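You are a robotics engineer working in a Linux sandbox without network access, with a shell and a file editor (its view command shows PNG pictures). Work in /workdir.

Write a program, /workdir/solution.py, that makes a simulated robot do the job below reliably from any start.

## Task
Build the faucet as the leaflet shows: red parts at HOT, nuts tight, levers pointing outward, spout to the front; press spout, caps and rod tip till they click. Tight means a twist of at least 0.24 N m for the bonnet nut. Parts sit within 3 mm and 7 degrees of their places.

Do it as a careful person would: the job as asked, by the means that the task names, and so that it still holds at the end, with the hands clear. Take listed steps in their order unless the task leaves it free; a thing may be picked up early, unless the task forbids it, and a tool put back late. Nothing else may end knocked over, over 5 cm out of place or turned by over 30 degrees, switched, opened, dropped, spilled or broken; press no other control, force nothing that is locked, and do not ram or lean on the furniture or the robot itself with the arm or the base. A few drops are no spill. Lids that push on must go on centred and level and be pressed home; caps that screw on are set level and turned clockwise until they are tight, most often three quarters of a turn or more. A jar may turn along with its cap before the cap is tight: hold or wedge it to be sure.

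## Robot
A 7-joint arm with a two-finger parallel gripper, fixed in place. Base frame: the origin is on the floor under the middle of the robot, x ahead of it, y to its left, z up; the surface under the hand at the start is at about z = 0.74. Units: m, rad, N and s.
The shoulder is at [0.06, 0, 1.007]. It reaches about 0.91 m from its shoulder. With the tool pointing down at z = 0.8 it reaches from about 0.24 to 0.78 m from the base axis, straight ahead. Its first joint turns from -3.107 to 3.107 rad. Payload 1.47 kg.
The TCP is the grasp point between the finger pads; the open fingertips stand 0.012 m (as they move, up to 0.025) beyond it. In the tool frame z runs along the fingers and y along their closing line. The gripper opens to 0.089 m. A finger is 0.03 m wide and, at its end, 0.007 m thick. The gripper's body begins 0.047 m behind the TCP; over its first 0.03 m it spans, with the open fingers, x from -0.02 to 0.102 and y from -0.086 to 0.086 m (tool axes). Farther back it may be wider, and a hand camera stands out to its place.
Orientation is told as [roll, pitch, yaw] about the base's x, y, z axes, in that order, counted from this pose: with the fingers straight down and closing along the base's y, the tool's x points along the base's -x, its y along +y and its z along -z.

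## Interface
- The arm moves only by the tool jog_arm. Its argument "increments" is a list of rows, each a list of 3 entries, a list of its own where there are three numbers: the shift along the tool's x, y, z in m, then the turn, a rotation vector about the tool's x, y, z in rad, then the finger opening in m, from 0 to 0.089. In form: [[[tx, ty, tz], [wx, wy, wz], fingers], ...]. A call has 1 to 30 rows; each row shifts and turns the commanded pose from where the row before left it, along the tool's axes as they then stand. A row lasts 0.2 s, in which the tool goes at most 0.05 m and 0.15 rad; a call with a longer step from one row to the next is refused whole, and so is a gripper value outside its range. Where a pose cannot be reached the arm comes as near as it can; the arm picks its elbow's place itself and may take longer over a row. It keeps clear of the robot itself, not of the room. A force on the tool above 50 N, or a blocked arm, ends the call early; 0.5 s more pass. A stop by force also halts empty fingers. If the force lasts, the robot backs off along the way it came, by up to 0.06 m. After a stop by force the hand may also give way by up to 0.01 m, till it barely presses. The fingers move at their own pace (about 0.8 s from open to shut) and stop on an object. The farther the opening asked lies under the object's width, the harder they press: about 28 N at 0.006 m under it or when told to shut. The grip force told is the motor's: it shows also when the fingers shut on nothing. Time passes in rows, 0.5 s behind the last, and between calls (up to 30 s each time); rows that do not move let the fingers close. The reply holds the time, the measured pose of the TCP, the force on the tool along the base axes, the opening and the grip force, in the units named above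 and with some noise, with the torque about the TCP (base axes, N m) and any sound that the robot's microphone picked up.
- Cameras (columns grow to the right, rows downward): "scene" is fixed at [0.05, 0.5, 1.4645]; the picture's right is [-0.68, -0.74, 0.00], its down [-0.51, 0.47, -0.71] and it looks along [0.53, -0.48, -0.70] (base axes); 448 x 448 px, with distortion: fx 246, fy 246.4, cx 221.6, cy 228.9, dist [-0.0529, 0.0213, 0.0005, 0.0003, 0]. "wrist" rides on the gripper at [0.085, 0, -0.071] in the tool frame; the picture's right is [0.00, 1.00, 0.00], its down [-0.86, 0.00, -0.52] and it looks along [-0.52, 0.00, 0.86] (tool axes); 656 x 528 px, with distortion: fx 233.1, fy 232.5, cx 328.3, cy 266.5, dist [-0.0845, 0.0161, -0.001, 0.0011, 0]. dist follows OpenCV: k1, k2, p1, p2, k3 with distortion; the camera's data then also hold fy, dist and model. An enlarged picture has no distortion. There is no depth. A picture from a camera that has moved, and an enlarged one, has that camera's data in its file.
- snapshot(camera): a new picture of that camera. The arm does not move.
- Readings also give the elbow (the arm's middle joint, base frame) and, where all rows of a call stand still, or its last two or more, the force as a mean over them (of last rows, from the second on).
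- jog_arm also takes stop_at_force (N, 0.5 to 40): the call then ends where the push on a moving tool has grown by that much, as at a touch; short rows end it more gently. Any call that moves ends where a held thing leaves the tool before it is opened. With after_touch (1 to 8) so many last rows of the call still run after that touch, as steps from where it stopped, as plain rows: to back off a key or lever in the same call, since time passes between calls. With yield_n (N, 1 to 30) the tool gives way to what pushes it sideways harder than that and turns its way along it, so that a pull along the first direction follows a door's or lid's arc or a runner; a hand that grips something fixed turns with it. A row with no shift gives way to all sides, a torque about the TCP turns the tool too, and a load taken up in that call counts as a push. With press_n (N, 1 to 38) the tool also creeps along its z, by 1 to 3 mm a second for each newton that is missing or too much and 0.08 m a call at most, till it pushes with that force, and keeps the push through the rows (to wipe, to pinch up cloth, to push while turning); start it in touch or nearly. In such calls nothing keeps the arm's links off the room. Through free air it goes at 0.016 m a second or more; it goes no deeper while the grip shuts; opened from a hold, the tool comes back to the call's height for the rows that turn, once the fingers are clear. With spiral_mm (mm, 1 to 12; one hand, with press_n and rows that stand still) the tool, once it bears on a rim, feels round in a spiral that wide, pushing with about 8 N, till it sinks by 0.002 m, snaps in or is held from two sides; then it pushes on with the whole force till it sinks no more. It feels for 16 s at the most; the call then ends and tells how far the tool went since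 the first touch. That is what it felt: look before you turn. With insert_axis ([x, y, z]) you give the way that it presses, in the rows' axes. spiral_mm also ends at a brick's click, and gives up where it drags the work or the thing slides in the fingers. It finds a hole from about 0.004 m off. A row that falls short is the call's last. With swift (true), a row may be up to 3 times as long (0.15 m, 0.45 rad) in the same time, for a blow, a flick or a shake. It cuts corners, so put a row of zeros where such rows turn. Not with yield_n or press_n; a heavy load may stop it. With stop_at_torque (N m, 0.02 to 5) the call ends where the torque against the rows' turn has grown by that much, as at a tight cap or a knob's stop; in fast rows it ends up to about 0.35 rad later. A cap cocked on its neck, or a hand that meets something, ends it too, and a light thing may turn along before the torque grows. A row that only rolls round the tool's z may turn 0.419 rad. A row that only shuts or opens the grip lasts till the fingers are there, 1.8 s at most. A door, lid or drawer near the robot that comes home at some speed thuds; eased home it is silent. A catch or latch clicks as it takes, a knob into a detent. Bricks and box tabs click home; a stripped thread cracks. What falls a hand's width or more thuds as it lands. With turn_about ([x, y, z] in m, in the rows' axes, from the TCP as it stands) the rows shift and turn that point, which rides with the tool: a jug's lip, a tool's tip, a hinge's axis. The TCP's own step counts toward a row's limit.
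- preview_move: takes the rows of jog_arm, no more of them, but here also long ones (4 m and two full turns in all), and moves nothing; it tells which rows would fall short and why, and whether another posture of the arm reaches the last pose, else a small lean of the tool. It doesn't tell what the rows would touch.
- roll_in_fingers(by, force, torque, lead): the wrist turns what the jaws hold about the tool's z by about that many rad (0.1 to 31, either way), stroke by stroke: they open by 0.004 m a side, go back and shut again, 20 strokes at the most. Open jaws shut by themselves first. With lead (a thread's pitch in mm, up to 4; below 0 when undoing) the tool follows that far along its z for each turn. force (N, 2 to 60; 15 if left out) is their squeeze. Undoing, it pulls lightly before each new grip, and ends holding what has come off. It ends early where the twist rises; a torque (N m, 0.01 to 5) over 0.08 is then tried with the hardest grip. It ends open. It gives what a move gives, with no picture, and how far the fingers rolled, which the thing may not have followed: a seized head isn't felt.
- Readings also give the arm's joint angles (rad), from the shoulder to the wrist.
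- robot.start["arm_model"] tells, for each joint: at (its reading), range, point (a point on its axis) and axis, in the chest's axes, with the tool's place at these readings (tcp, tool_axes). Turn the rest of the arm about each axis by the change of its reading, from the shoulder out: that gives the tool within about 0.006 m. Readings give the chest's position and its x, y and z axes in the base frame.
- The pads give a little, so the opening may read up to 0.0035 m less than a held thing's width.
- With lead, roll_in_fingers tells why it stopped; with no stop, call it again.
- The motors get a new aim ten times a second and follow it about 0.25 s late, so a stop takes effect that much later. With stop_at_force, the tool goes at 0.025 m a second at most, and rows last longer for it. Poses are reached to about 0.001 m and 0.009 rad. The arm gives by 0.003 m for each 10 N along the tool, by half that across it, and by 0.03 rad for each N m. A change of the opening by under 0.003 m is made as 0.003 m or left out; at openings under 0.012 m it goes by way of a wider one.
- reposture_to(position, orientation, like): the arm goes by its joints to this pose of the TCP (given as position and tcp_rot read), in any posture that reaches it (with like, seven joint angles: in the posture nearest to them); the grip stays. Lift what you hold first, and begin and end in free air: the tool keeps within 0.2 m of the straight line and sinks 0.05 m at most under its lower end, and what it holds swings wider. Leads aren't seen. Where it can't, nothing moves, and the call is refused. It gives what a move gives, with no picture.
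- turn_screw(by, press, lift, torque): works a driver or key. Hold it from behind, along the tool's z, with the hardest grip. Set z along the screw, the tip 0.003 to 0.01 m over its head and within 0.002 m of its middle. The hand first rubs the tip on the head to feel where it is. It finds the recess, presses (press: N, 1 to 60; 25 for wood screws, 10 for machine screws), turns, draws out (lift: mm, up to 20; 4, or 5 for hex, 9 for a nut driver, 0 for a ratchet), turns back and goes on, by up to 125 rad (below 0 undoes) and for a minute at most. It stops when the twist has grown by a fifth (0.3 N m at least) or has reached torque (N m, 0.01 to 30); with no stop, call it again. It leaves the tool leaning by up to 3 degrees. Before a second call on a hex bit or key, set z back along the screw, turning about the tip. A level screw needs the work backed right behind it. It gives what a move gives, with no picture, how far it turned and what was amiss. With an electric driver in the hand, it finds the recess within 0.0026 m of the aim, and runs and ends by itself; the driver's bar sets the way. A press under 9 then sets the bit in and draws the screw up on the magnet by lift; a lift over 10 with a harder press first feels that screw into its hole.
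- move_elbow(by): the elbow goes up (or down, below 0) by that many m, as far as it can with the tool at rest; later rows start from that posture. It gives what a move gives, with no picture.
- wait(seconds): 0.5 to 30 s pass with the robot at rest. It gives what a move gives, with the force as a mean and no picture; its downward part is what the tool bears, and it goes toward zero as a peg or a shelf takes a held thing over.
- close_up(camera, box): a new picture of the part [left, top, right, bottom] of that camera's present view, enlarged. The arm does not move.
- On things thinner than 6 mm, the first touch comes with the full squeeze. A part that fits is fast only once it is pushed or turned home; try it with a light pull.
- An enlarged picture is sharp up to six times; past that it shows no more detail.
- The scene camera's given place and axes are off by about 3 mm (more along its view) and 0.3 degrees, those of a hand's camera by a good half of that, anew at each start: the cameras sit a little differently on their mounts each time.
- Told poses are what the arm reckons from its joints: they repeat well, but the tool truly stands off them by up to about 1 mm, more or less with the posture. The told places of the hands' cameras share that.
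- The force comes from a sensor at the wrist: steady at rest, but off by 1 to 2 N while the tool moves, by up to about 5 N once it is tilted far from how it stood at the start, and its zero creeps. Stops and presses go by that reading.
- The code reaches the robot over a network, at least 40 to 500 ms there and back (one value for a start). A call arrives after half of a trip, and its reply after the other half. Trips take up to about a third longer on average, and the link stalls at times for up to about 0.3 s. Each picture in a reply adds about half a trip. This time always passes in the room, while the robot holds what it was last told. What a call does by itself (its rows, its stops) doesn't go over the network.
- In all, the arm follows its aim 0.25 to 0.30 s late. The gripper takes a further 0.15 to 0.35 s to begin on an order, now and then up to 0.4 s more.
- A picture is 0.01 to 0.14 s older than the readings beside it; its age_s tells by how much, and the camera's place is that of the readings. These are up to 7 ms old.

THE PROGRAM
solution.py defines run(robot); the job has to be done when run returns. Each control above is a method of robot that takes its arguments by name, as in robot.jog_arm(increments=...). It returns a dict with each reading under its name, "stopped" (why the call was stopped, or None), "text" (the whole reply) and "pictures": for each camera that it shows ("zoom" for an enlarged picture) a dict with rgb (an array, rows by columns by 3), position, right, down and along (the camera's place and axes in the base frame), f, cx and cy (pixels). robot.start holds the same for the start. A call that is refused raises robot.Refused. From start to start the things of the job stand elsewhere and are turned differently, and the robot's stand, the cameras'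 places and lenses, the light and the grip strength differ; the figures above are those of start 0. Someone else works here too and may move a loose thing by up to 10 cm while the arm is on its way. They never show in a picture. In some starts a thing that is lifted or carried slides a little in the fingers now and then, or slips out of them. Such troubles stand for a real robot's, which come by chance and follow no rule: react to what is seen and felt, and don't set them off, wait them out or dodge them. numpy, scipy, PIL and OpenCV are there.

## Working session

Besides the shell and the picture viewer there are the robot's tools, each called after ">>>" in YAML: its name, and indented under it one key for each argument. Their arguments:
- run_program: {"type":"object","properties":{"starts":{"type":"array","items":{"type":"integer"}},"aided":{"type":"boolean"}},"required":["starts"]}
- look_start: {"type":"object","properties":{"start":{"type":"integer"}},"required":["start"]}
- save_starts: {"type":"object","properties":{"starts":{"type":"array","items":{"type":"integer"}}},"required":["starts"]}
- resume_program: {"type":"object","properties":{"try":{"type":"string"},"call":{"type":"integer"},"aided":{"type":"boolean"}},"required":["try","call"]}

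Start 0 reads:
time: 0.0
position: [0.4602, 0.0507, 1.0635]
tcp_rot: [0.0, 0.0, -0.002]
contact_force: [0.0, 0.0, 0.0]
torque: [0.0, 0.0, 0.0]
grip_width: 0.0888
finger_force: 0.0
joint angles: [1.56, -0.714, -1.03, 1.991, -0.597, 1.569, -2.478]
elbow: [0.103, -0.1719, 1.2461]
chest position: [-0.0, -0.0, 1.0071]
chest axes: [[1.0, -0.0002, 0.0], [0.0002, 1.0, 0.0], [0.0, 0.0, 1.0]]
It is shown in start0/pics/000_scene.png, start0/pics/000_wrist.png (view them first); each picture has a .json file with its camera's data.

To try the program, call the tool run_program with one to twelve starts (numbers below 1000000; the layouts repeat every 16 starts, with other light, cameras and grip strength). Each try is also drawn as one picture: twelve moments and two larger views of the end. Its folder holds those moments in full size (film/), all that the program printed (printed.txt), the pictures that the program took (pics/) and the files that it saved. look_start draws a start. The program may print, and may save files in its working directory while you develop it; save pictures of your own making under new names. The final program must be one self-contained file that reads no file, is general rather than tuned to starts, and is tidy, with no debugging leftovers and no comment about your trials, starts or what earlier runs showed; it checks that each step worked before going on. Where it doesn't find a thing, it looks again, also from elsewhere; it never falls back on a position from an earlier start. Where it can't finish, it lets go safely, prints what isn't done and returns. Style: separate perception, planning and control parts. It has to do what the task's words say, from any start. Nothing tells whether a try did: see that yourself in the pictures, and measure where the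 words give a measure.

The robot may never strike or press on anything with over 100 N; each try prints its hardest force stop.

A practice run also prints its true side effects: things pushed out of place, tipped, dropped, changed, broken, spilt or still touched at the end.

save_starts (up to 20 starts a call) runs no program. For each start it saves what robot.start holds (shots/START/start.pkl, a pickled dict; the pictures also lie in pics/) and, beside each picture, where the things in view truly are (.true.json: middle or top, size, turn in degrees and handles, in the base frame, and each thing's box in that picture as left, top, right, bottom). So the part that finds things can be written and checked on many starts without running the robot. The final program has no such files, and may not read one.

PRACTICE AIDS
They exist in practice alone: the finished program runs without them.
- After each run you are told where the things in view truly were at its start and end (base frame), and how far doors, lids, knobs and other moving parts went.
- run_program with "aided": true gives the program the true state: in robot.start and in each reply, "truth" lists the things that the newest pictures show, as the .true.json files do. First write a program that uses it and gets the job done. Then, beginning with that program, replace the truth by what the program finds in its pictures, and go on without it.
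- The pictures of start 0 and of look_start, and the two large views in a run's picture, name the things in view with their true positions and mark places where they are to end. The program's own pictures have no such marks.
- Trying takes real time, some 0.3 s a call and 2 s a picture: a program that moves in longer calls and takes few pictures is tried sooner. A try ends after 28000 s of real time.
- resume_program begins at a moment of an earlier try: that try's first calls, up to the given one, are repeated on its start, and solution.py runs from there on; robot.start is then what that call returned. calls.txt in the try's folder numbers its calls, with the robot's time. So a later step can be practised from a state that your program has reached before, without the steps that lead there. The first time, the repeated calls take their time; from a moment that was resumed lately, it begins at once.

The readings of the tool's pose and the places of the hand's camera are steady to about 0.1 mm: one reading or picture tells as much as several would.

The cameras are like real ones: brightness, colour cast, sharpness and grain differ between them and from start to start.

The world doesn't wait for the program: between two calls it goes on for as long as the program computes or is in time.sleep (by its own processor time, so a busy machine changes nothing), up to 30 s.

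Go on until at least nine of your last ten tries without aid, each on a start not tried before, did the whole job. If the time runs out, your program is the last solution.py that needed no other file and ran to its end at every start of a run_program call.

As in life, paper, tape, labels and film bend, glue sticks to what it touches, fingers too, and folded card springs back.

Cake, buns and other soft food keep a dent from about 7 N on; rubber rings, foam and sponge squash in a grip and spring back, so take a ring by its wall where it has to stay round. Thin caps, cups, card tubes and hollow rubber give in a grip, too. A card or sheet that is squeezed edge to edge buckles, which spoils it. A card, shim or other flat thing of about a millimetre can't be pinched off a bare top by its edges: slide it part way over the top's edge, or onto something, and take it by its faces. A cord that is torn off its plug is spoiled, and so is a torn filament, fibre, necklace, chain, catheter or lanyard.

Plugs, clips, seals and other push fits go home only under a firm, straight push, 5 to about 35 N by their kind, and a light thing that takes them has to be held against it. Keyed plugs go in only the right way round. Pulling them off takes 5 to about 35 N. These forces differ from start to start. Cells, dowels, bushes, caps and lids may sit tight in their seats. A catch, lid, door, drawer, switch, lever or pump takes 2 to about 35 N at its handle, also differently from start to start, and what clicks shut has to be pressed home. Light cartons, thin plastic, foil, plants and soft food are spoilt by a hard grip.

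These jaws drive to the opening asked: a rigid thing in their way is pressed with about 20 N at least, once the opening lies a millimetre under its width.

```bash
cd /workdir; ls -laR . | head -50; cat start0/pics/*.json; nproc; free -g; python3 -c "import cv2, scipy, numpy; print(cv2.__version__, scipy.__version__, numpy.__version__)"
```

```text
.:
total 16
drwxr-xr-x  4 agent agent 4096 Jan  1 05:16 .
drwxr-xr-x 22 root  root  4096 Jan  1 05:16 ..
drwxr-xr-x  2 agent agent 4096 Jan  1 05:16 pics
drwxr-xr-x  3 agent agent 4096 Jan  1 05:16 start0

./pics:
total 8
drwxr-xr-x 2 agent agent 4096 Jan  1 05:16 .
drwxr-xr-x 4 agent agent 4096 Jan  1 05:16 ..

./start0:
total 12
drwxr-xr-x 3 agent agent 4096 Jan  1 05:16 .
drwxr-xr-x 4 agent agent 4096 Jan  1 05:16 ..
drwxr-xr-x 2 agent agent 4096 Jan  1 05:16 pics

./start0/pics:
total 760
drwxr-xr-x 2 agent agent   4096 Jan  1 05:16 .
drwxr-xr-x 3 agent agent   4096 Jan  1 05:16 ..
-rw-r--r-- 1 agent agent    271 Jan  1  1970 000_scene.json
-rw-r--r-- 1 agent agent 298468 Jan  1  1970 000_scene.png
-rw-r--r-- 1 agent agent    271 Jan  1  1970 000_wrist.json
-rw-r--r-- 1 agent agent 460452 Jan  1  1970 000_wrist.png
{"position": [0.05, 0.5, 1.4645], "right": [-0.678, -0.7351, 0.0], "down": [-0.5141, 0.4742, -0.7147], "along": [0.5254, -0.4846, -0.6994], "f": 246.0, "cx": 221.6, "cy": 228.9, "fy": 246.4, "dist": [-0.0529, 0.0213, 0.0005, 0.0003, 0], "model": "radial", "age_s": 0.105}{"position": [0.3749, 0.0518, 1.1338], "right": [0.0031, 1.0, 0.0], "down": [0.8554, -0.0027, 0.5179], "along": [0.5179, -0.0016, -0.8554], "f": 233.1, "cx": 328.3, "cy": 266.5, "fy": 232.5, "dist": [-0.0845, 0.0161, -0.001, 0.0011, 0], "model": "radial", "age_s": 0.127}2
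               total        used        free      shared  buff/cache   available
Mem:               3           0           3           0           0           3
Swap:              0           0           0
4.12.0 1.16.1 2.3.5
```

View /workdir/start0/pics/000_scene.png

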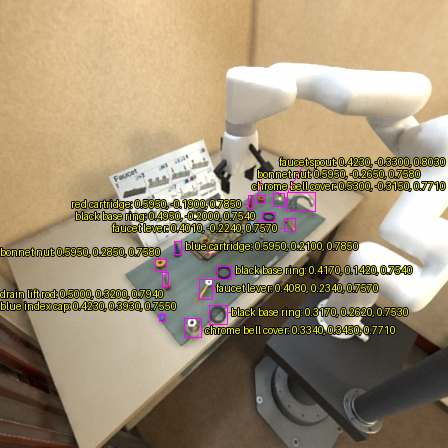

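View /workdir/start0/pics/000_wrist.png

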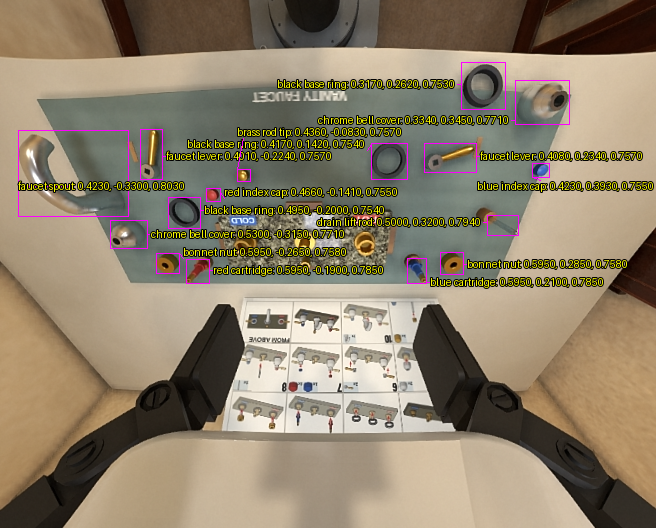

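>>> save_starts:
  starts: [0,1,2,3,4,5,6,7,8,9,10,11,12,13,14,15]

```text
shots/0: start.pkl, pics/000_scene.true.json, pics/000_wrist.true.json
shots/1: start.pkl, pics/000_scene.true.json, pics/000_wrist.true.json
shots/2: start.pkl, pics/000_scene.true.json, pics/000_wrist.true.json
shots/3: start.pkl, pics/000_scene.true.json, pics/000_wrist.true.json
shots/4: start.pkl, pics/000_scene.true.json, pics/000_wrist.true.json
shots/5: start.pkl, pics/000_scene.true.json, pics/000_wrist.true.json
shots/6: start.pkl, pics/000_scene.true.json, pics/000_wrist.true.json
shots/7: start.pkl, pics/000_scene.true.json, pics/000_wrist.true.json
shots/8: start.pkl, pics/000_scene.true.json, pics/000_wrist.true.json
shots/9: start.pkl, pics/000_scene.true.json, pics/000_wrist.true.json
shots/10: start.pkl, pics/000_scene.true.json, pics/000_wrist.true.json
shots/11: start.pkl, pics/000_scene.true.json, pics/000_wrist.true.json
shots/12: start.pkl, pics/000_scene.true.json, pics/000_wrist.true.json
shots/13: start.pkl, pics/000_scene.true.json, pics/000_wrist.true.json
shots/14: start.pkl, pics/000_scene.true.json, pics/000_wrist.true.json
shots/15: start.pkl, pics/000_scene.true.json, pics/000_wrist.true.json
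```

```bash
cd /workdir; ls -R shots | head -30; cat shots/0/pics/*wrist*.true.json; python3 -c "
import pickle
s=pickle.load(open('shots/0/start.pkl','rb'))
for k,v in s.items():
    if k!='pictures': print(k,v)
for k,v in s['pictures'].items():
    print(k,{a:(b if a!='rgb' else b.shape) for a,b in v.items()})
"
```

```text
shots:
0
1
10
11
12
13
14
15
2
3
4
5
6
7
8
9

shots/0:
pics
start.pkl

shots/0/pics:
000_scene.json
000_scene.png
000_scene.true.json
000_wrist.json
000_wrist.png
000_wrist.true.json

{"time_s": 0.0, "things": [{"name": "red cartridge", "centre": [0.595, -0.19, 0.785], "size": [0.026, 0.018, 0.073], "yaw": -90.0, "tilt": 0, "foot_top_z": [0.749, 0.822], "box": [186, 259, 209, 283]}, {"name": "chrome bell cover", "centre": [0.53, -0.315, 0.771], "size": [0.045, 0.044, 0.045], "yaw": -95.0, "tilt": 0, "foot_top_z": [0.749, 0.794], "box": [110, 220, 147, 248]}, {"name": "faucet lever", "centre": [0.401, -0.224, 0.757], "size": [0.074, 0.024, 0.016], "yaw": 155.0, "tilt": 2, "foot_top_z": [0.747, 0.766], "box": [140, 129, 162, 179]}, {"name": "blue cartridge", "centre": [0.595, 0.21, 0.785], "size": [0.026, 0.018, 0.073], "yaw": -90.0, "tilt": 0, "foot_top_z": [0.749, 0.822], "box": [407, 258, 426, 283]}, {"name": "chrome bell cover", "centre": [0.334, 0.345, 0.771], "size": [0.045, 0.044, 0.045], "yaw": 55.0, "tilt": 0, "foot_top_z": [0.749, 0.794], "box": [515, 80, 569, 124]}, {"name": "faucet lever", "centre": [0.408, 0.234, 0.757], "size": [0.074, 0.024, 0.016], "yaw": 110.0, "tilt": 2, "foot_top_z": [0.747, 0.766], "box": [424, 143, 476, 172]}, {"name": "black base ring", "centre": [0.317, 0.262, 0.753], "size": [0.051, 0.05, 0.01], "yaw": -45.0, "tilt": 20, "foot_top_z": [0.737, 0.77], "box": [461, 62, 505, 109]}, {"name": "black base ring", "centre":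 [0.417, 0.142, 0.754], "size": [0.051, 0.05, 0.01], "yaw": -137.0, "tilt": 0, "foot_top_z": [0.749, 0.759], "box": [371, 143, 407, 179]}, {"name": "black base ring", "centre": [0.495, -0.2, 0.754], "size": [0.051, 0.05, 0.01], "yaw": -90.0, "tilt": 0, "foot_top_z": [0.749, 0.759], "box": [168, 197, 200, 228]}, {"name": "drain lift rod", "centre": [0.5, 0.32, 0.794], "size": [0.008, 0.008, 0.09], "yaw": -90.0, "tilt": 0, "foot_top_z": [0.749, 0.839], "box": [487, 215, 518, 235]}, {"name": "bonnet nut", "centre": [0.595, -0.265, 0.758], "size": [0.036, 0.036, 0.018], "yaw": -90.0, "tilt": 0, "foot_top_z": [0.749, 0.767], "box": [156, 253, 179, 273]}, {"name": "red index cap", "centre": [0.466, -0.141, 0.755], "size": [0.018, 0.018, 0.013], "yaw": 157.0, "tilt": 0, "foot_top_z": [0.749, 0.762], "box": [206, 188, 220, 201]}, {"name": "bonnet nut", "centre": [0.595, 0.285, 0.758], "size": [0.036, 0.036, 0.018], "yaw": -90.0, "tilt": 0, "foot_top_z": [0.749, 0.767], "box": [440, 252, 463, 274]}, {"name": "blue index cap", "centre": [0.423, 0.393, 0.755], "size": [0.018, 0.018, 0.013], "yaw": -32.0, "tilt": 0, "foot_top_z": [0.749, 0.762], "box": [532, 163, 549, 177]}, {"name": "faucet spout", "centre": [0.423, -0.33, 0.803], "size": [0.045, 0.126, 0.109], "yaw": -90.0, "tilt": 2, "foot_top_z": [0.746, 0.859], "box": [18, 130, 128, 216]}, {"name": "brass rod tip", "centre": [0.436, -0.083, 0.757], "size": [0.016, 0.016, 0.016], "yaw": 25.0, "tilt": 0, "foot_top_z": [0.749, 0.765], "box": [237, 169, 250, 181]}]}stopped None
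text time: 0.0
position: [0.4602, 0.0507, 1.0635]
tcp_rot: [0.0, 0.0, -0.002]
contact_force: [0.0, 0.0, 0.0]
torque: [0.0, 0.0, 0.0]
grip_width: 0.0888
finger_force: 0.0
joint angles: [1.56, -0.714, -1.03, 1.991, -0.597, 1.569, -2.478]
elbow: [0.103, -0.1719, 1.2461]
chest position: [-0.0, -0.0, 1.0071]
chest axes: [[1.0, -0.0002, 0.0], [0.0002, 1.0, 0.0], [0.0, 0.0, 1.0]]
time 0.0
position [0.4602, 0.0507, 1.0635]
tcp_rot [0.0, 0.0, -0.002]
contact_force [0.0, 0.0, 0.0]
torque [0.0, 0.0, 0.0]
grip_width 0.0888
finger_force 0.0
joint angles [1.56, -0.714, -1.03, 1.991, -0.597, 1.569, -2.478]
elbow [0.103, -0.1719, 1.2461]
chest position [-0.0, -0.0, 1.0071]
chest axes [[1.0, -0.0002, 0.0], [0.0002, 1.0, 0.0], [0.0, 0.0, 1.0]]
arm_model {'at': [1.5598, -0.71471, -1.02922, 1.9916, -0.59638, 1.56975, -2.47802], 'range': [[-3.05433, 3.05433], [-2.02458, 2.05949], [-3.05433, 3.05433], [-0.05236, 3.15905], [-3.05433, 3.05433], [-1.65806, 3.10669], [-3.05433, 3.05433]], 'point': [[0.06, 0.0, 0.0], [0.06, 0.0, 0.0], [0.0579, -0.192, 0.2213], [0.1031, -0.1721, 0.239], [0.4001, 0.004, 0.3031], [0.4001, 0.004, 0.3031], [0.4601, 0.0508, 0.2062]], 'axis': [[0.0, 0.0, 1.0], [-0.9999, 0.011, 0.0], [-0.0072, -0.6553, 0.7553], [-0.5083, 0.6529, 0.5616], [0.789, 0.6144, -0.0001], [-0.6144, 0.789, -0.0001], [0.0008, 0.0006, -1.0]], 'slides': [False, False, False, False, False, False, False], 'tcp': [0.4602, 0.0509, 0.0564], 'tool_axes': [[-1.0, 0.0019, -0.0008], [0.0019, 1.0, 0.0006], [0.0008, 0.0006, -1.0]]}
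scene {'position': array([0.05  , 0.5   , 1.4645]), 'right': array([-0.678 , -0.7351,  0.    ]), 'down': array([-0.5141,  0.4742, -0.7147]), 'along': array([ 0.5254, -0.4846, -0.6994]), 'f': 246.0, 'cx': 221.6, 'cy': 228.9, 'fy': 246.4, 'dist': array([-0.0529,  0.0213,  0.0005,  0.0003,  0.    ]), 'model': 'radial', 'age_s': 0.105, 'rgb': (448, 448, 3)}
wrist {'position': array([0.3749, 0.0518, 1.1338]), 'right': array([0.0031, 1.    , 0.    ]), 'down': array([ 0.8554, -0.0027,  0.5179]), 'along': array([ 0.5179, -0.0016, -0.8554]), 'f': 233.1, 'cx': 328.3, 'cy': 266.5, 'fy': 232.5, 'dist': array([-0.0845,  0.0161, -0.001 ,  0.0011,  0.    ]), 'model': 'radial', 'age_s': 0.127, 'rgb': (528, 656, 3)}
```

```bash
cd /workdir; python3 -c "
import json
for s in range(16):
    d={}
    print('START',s)
    seen=set()
    for c in ['wrist','scene']:
        for t in json.load(open(f'shots/{s}/pics/000_{c}.true.json'))['things']:
            k=(t['name'],tuple(t['centre']))
            if k in seen: continue
            seen.add(k)
            d[k]=t
    for k in sorted(d):
        t=d[k]
        print('  ',t['name'],t['centre'],t['yaw'],t['tilt'],t['foot_top_z'], t['size'] if s<3 else '')
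" | head -150
python3 -c "
from PIL import Image
for n,rs in enumerate([range(0,6),range(6,12),range(12,16)]):
    W=Image.new('RGB',(656*2,440*3))
    for i,s in enumerate(rs):
        W.paste(Image.open(f'shots/{s}/pics/000_wrist.png').crop((0,0,656,440)),((i%2)*656,(i//2)*440))
    W.save(f'/tmp/w{n}.png')
"
```

```text
START 0
   black base ring [0.317, 0.262, 0.753] -45.0 20 [0.737, 0.77] [0.051, 0.05, 0.01]
   black base ring [0.417, 0.142, 0.754] -137.0 0 [0.749, 0.759] [0.051, 0.05, 0.01]
   black base ring [0.495, -0.2, 0.754] -90.0 0 [0.749, 0.759] [0.051, 0.05, 0.01]
   blue cartridge [0.595, 0.21, 0.785] -90.0 0 [0.749, 0.822] [0.026, 0.018, 0.073]
   blue index cap [0.423, 0.393, 0.755] -32.0 0 [0.749, 0.762] [0.018, 0.018, 0.013]
   bonnet nut [0.595, -0.265, 0.758] -90.0 0 [0.749, 0.767] [0.036, 0.036, 0.018]
   bonnet nut [0.595, 0.285, 0.758] -90.0 0 [0.749, 0.767] [0.036, 0.036, 0.018]
   brass rod tip [0.436, -0.083, 0.757] 25.0 0 [0.749, 0.765] [0.016, 0.016, 0.016]
   chrome bell cover [0.334, 0.345, 0.771] 55.0 0 [0.749, 0.794] [0.045, 0.044, 0.045]
   chrome bell cover [0.53, -0.315, 0.771] -95.0 0 [0.749, 0.794] [0.045, 0.044, 0.045]
   drain lift rod [0.5, 0.32, 0.794] -90.0 0 [0.749, 0.839] [0.008, 0.008, 0.09]
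   faucet lever [0.401, -0.224, 0.757] 155.0 2 [0.747, 0.766] [0.074, 0.024, 0.016]
   faucet lever [0.408, 0.234, 0.757] 110.0 2 [0.747, 0.766] [0.074, 0.024, 0.016]
   faucet spout [0.423, -0.33, 0.803] -90.0 2 [0.746, 0.859] [0.045, 0.126, 0.109]
   red cartridge [0.595, -0.19, 0.785] -90.0 0 [0.749, 0.822] [0.026, 0.018, 0.073]
   red index cap [0.466, -0.141, 0.755] 157.0 0 [0.749, 0.762] [0.018, 0.018, 0.013]
START 1
   black base ring [0.214, 0.78, 0.75] 46.0 13 [0.738, 0.763] [0.051, 0.05, 0.01]
   black base ring [0.265, 0.565, 0.754] -94.0 0 [0.749, 0.759] [0.051, 0.05, 0.01]
   black base ring [0.436, 0.238, 0.754] -136.0 0 [0.749, 0.759] [0.051, 0.05, 0.01]
   blue cartridge [0.308, 0.605, 0.785] -45.0 0 [0.749, 0.822] [0.026, 0.018, 0.073]
   blue index cap [0.114, 0.393, 0.746] 144.0 0 [0.74, 0.753] [0.018, 0.018, 0.013]
   bonnet nut [0.255, 0.658, 0.758] -45.0 0 [0.749, 0.767] [0.036, 0.036, 0.018]
   bonnet nut [0.662, 0.269, 0.758] -45.0 0 [0.749, 0.767] [0.036, 0.036, 0.018]
   brass rod tip [0.354, 0.315, 0.757] -39.0 0 [0.749, 0.765] [0.016, 0.016, 0.016]
   chrome bell cover [0.048, 0.492, 0.771] 65.0 0 [0.749, 0.794] [0.045, 0.044, 0.045]
   chrome bell cover [0.693, 0.137, 0.768] -143.0 18 [0.739, 0.798] [0.045, 0.044, 0.045]
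   drain lift rod [0.163, 0.615, 0.794] -45.0 0 [0.749, 0.839] [0.008, 0.008, 0.09]
   faucet lever [0.138, 0.492, 0.757] 135.0 0 [0.749, 0.765] [0.074, 0.024, 0.016]
   faucet lever [0.477, 0.152, 0.757] -45.0 0 [0.749, 0.765] [0.074, 0.024, 0.016]
   faucet spout [0.567, 0.101, 0.803] -45.0 2 [0.746, 0.859] [0.045, 0.126, 0.109]
   red cartridge [0.59, 0.322, 0.785] -45.0 0 [0.749, 0.822] [0.026, 0.018, 0.073]
   red index cap [0.62, 0.343, 0.755] 157.0 0 [0.749, 0.762] [0.018, 0.018, 0.013]
START 2
   black base ring [0.3, 0.541, 0.754] -45.0 0 [0.749, 0.759] [0.051, 0.05, 0.01]
   black base ring [0.307, 0.393, 0.754] -45.0 0 [0.749, 0.759] [0.051, 0.05, 0.01]
   black base ring [0.469, 0.193, 0.754] -74.0 0 [0.749, 0.759] [0.051, 0.05, 0.01]
   blue cartridge [0.378, 0.605, 0.785] -45.0 0 [0.749, 0.822] [0.026, 0.018, 0.073]
   blue index cap [0.355, 0.697, 0.755] -169.0 0 [0.749, 0.762] [0.018, 0.018, 0.013]
   bonnet nut [0.313, 0.653, 0.758] -24.0 0 [0.749, 0.767] [0.036, 0.036, 0.018]
   bonnet nut [0.714, 0.269, 0.758] -45.0 0 [0.749, 0.767] [0.036, 0.036, 0.018]
   brass rod tip [0.412, 0.325, 0.757] 122.0 0 [0.749, 0.765] [0.016, 0.016, 0.016]
   chrome bell cover [0.143, 0.662, 0.768] 150.0 16 [0.739, 0.797] [0.045, 0.044, 0.045]
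   chrome bell cover [0.65, 0.21, 0.771] 95.0 0 [0.749, 0.794] [0.045, 0.044, 0.045]
   faucet lever [0.208, 0.492, 0.757] 135.0 0 [0.749, 0.765] [0.074, 0.024, 0.016]
   faucet lever [0.548, 0.152, 0.757] -45.0 0 [0.749, 0.765] [0.074, 0.024, 0.016]
   faucet spout [0.638, 0.101, 0.803] -45.0 2 [0.746, 0.859] [0.045, 0.126, 0.109]
   red cartridge [0.661, 0.322, 0.785] -45.0 0 [0.749, 0.822] [0.026, 0.018, 0.073]
   red index cap [0.619, 0.294, 0.755] -35.0 0 [0.749, 0.762] [0.018, 0.018, 0.013]
START 3
   black base ring [0.136, 0.467, 0.754] -39.0 0 [0.749, 0.759] 
   black base ring [0.327, 0.39, 0.754] -78.0 0 [0.749, 0.759] 
   black base ring [0.609, 0.19, 0.754] 165.0 0 [0.749, 0.759] 
   blue cartridge [0.413, 0.569, 0.785] -45.0 0 [0.749, 0.822] 
   blue index cap [0.29, 0.656, 0.755] -1.0 0 [0.749, 0.762] 
   bonnet nut [0.36, 0.622, 0.758] -45.0 0 [0.749, 0.767] 
   bonnet nut [0.749, 0.245, 0.758] -77.0 0 [0.749, 0.767] 
   brass rod tip [0.46, 0.319, 0.757] 135.0 0 [0.749, 0.765] 
   chrome bell cover [0.243, 0.336, 0.769] 143.0 21 [0.739, 0.799] 
   chrome bell cover [0.824, 0.084, 0.762] -146.0 0 [0.74, 0.785] 
   drain lift rod [0.268, 0.58, 0.794] -45.0 0 [0.749, 0.839] 
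   faucet lever [0.244, 0.456, 0.757] 135.0 0 [0.749, 0.765] 
   faucet lever [0.583, 0.117, 0.757] -45.0 0 [0.749, 0.765] 
   faucet spout [0.673, 0.066, 0.803] -45.0 2 [0.746, 0.859] 
   red cartridge [0.696, 0.287, 0.785] -45.0 0 [0.749, 0.822] 
   red index cap [0.717, 0.334, 0.755] -148.0 0 [0.749, 0.762] 
START 4
   black base ring [0.15, 0.523, 0.754] 120.0 0 [0.749, 0.759] 
   black base ring [0.36, 0.151, 0.754] -62.0 0 [0.749, 0.759] 
   black base ring [0.385, 0.257, 0.754] -41.0 0 [0.749, 0.759] 
   blue cartridge [0.272, 0.569, 0.785] -45.0 0 [0.749, 0.822] 
   blue index cap [-0.016, 0.524, 0.755] 110.0 0 [0.749, 0.762] 
   bonnet nut [0.219, 0.622, 0.758] -45.0 0 [0.749, 0.767] 
   bonnet nut [0.608, 0.234, 0.758] -45.0 0 [0.749, 0.767] 
   brass rod tip [0.256, 0.368, 0.757] -162.0 0 [0.749, 0.765] 
   chrome bell cover [0.145, 0.335, 0.771] 102.0 0 [0.749, 0.794] 
   chrome bell cover [0.614, 0.018, 0.762] 18.0 0 [0.74, 0.785] 
   drain lift rod [0.127, 0.58, 0.794] -45.0 0 [0.749, 0.839] 
   faucet lever [0.08, 0.444, 0.757] -153.0 2 [0.747, 0.766] 
   faucet lever [0.442, 0.117, 0.757] -45.0 0 [0.749, 0.765] 
   faucet spout [0.532, 0.066, 0.803] -45.0 2 [0.746, 0.859] 
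   red cartridge [0.555, 0.287, 0.785] -45.0 0 [0.749, 0.822] 
   red index cap [0.53, 0.366, 0.755] -125.0 0 [0.749, 0.762] 
START 5
   black base ring [0.165, 0.641, 0.754] -144.0 0 [0.749, 0.759] 
   black base ring [0.297, 0.417, 0.754] -31.0 0 [0.749, 0.759] 
   black base ring [0.465, 0.262, 0.754] 100.0 0 [0.749, 0.759] 
   blue cartridge [0.378, 0.605, 0.785] -45.0 0 [0.749, 0.822] 
   blue index cap [0.212, 0.423, 0.755] -38.0 0 [0.749, 0.762] 
   bonnet nut [0.322, 0.672, 0.758] 132.0 0 [0.749, 0.767] 
   bonnet nut [0.714, 0.269, 0.758] -45.0 0 [0.749, 0.767] 
   brass rod tip [0.416, 0.317, 0.757] -124.0 0 [0.749, 0.765] 
   chrome bell cover [0.277, 0.757, 0.771] 90.0 0 [0.749, 0.794] 
   chrome bell cover [0.718, 0.182, 0.771] 82.0 0 [0.749, 0.794] 
   drain lift rod [0.233, 0.615, 0.794] -45.0 0 [0.749, 0.839] 
   faucet lever [0.209, 0.492, 0.757] 135.0 0 [0.749, 0.765] 
   faucet lever [0.548, 0.152, 0.757] -45.0 0 [0.749, 0.765] 
   faucet spout [0.63, 0.109, 0.765] -37.0 96 [0.736, 0.794] 
   red cartridge [0.661, 0.322, 0.785] -45.0 0 [0.749, 0.822] 
   red index cap [0.665, 0.372, 0.755] 147.0 0 [0.749, 0.762] 
START 6
   black base ring [0.083, 0.469, 0.754] 36.0 0 [0.749, 0.759] 
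   black base ring [0.292, 0.394, 0.754] 152.0 0 [0.749, 0.759] 
   black base ring [0.464, 0.199, 0.754] 59.0 0 [0.749, 0.759] 
   blue cartridge [0.343, 0.569, 0.785] -45.0 0 [0.749, 0.822] 
   blue index cap [0.058, 0.523, 0.755] 131.0 0 [0.749, 0.762] 
   bonnet nut [0.29, 0.622, 0.758] -45.0 0 [0.749, 0.767] 
   bonnet nut [0.679, 0.234, 0.758] -45.0 0 [0.749, 0.767] 
   brass rod tip [0.415, 0.292, 0.757] 75.0 0 [0.749, 0.765] 
   chrome bell cover [0.193, 0.656, 0.771] -4.0 0 [0.749, 0.794] 
   chrome bell cover [0.752, 0.074, 0.762] 150.0 0 [0.74, 0.785] 
   drain lift rod [0.198, 0.58, 0.794] -45.0 0 [0.749, 0.839] 
   faucet lever [0.157, 0.444, 0.757] -154.0 2 [0.747, 0.766] 
   faucet lever [0.513, 0.117, 0.757] -45.0 0 [0.749, 0.765] 
   faucet spout [0.59, 0.088, 0.765] -65.0 96 [0.735, 0.795] 
   red cartridge [0.626, 0.287, 0.785] -45.0 0 [0.749, 0.822] 
   red index cap [0.334, 0.246, 0.755] 116.0 0 [0.749, 0.762] 
START 7
   black base ring [0.257, 0.257, 0.752] -9.0 17 [0.737, 0.767] 
   black base ring [0.339, 0.368, 0.754] 123.0 0 [0.749, 0.759] 
   black base ring [0.484, 0.131, 0.754] 148.0 0 [0.749, 0.759] 
   blue cartridge [0.378, 0.534, 0.785] -45.0 0 [0.749, 0.822] 
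   blue index cap [0.107, 0.543, 0.751] 149.0 41 [0.738, 0.763] 
   bonnet nut [0.325, 0.587, 0.758] -45.0 0 [0.749, 0.767] 
   bonnet nut [0.714, 0.198, 0.758] -45.0 0 [0.749, 0.767] 
   brass rod tip [0.456, 0.276, 0.757] 12.0 0 [0.749, 0.765] 
   chrome bell cover [0.255, 0.697, 0.768] -62.0 19 [0.738, 0.799] 
   chrome bell cover [0.667, 0.15, 0.771] -87.0 0 [0.749, 0.794] 
   drain lift rod [0.233, 0.544, 0.794] -45.0 0 [0.749, 0.839] 
   faucet lever [0.23, 0.418, 0.757] 86.0 2 [0.747, 0.766] 
   faucet lever [0.548, 0.081, 0.757] -45.0 0 [0.749, 0.765] 
   faucet spout [0.639, 0.079, 0.765] -107.0 96 [0.735, 0.795] 
   red cartridge [0.661, 0.251, 0.785] -45.0 0 [0.749, 0.822] 
   red index cap [0.521, 0.186, 0.755] -108.0 0 [0.749, 0.762] 
START 8
   black base ring [0.187, 0.384, 0.754] 141.0 0 [0.749, 0.759] 
   black base ring [0.293, 0.186, 0.754] 58.0 0 [0.749, 0.759] 
   black base ring [0.414, 0.212, 0.754] 40.0 0 [0.749, 0.759] 
   blue cartridge [0.272, 0.569, 0.785] -45.0 0 [0.749, 0.822] 
   blue index cap [0.104, 0.644, 0.755] 174.0 0 [0.749, 0.762] 
   bonnet nut [0.236, 0.614, 0.758] 51.0 0 [0.749, 0.767] 
   bonnet nut [0.608, 0.234, 0.758] -45.0 0 [0.749, 0.767] 
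   brass rod tip [0.329, 0.309, 0.757] 148.0 0 [0.749, 0.765] 
   chrome bell cover [-0.042, 0.462, 0.767] 34.0 13 [0.739, 0.795] 
   chrome bell cover [0.741, 0.134, 0.762] 11.0 0 [0.74, 0.785] 
   drain lift rod [0.127, 0.58, 0.794] -45.0 0 [0.749, 0.839] 
   faucet lever [0.102, 0.456, 0.757] 135.0 0 [0.749, 0.765] 
   faucet lever [0.443, 0.132, 0.757] 126.0 3 [0.747, 0.767] 
   faucet spout [0.532, 0.066, 0.803] -45.0 2 [0.746, 0.859] 
```

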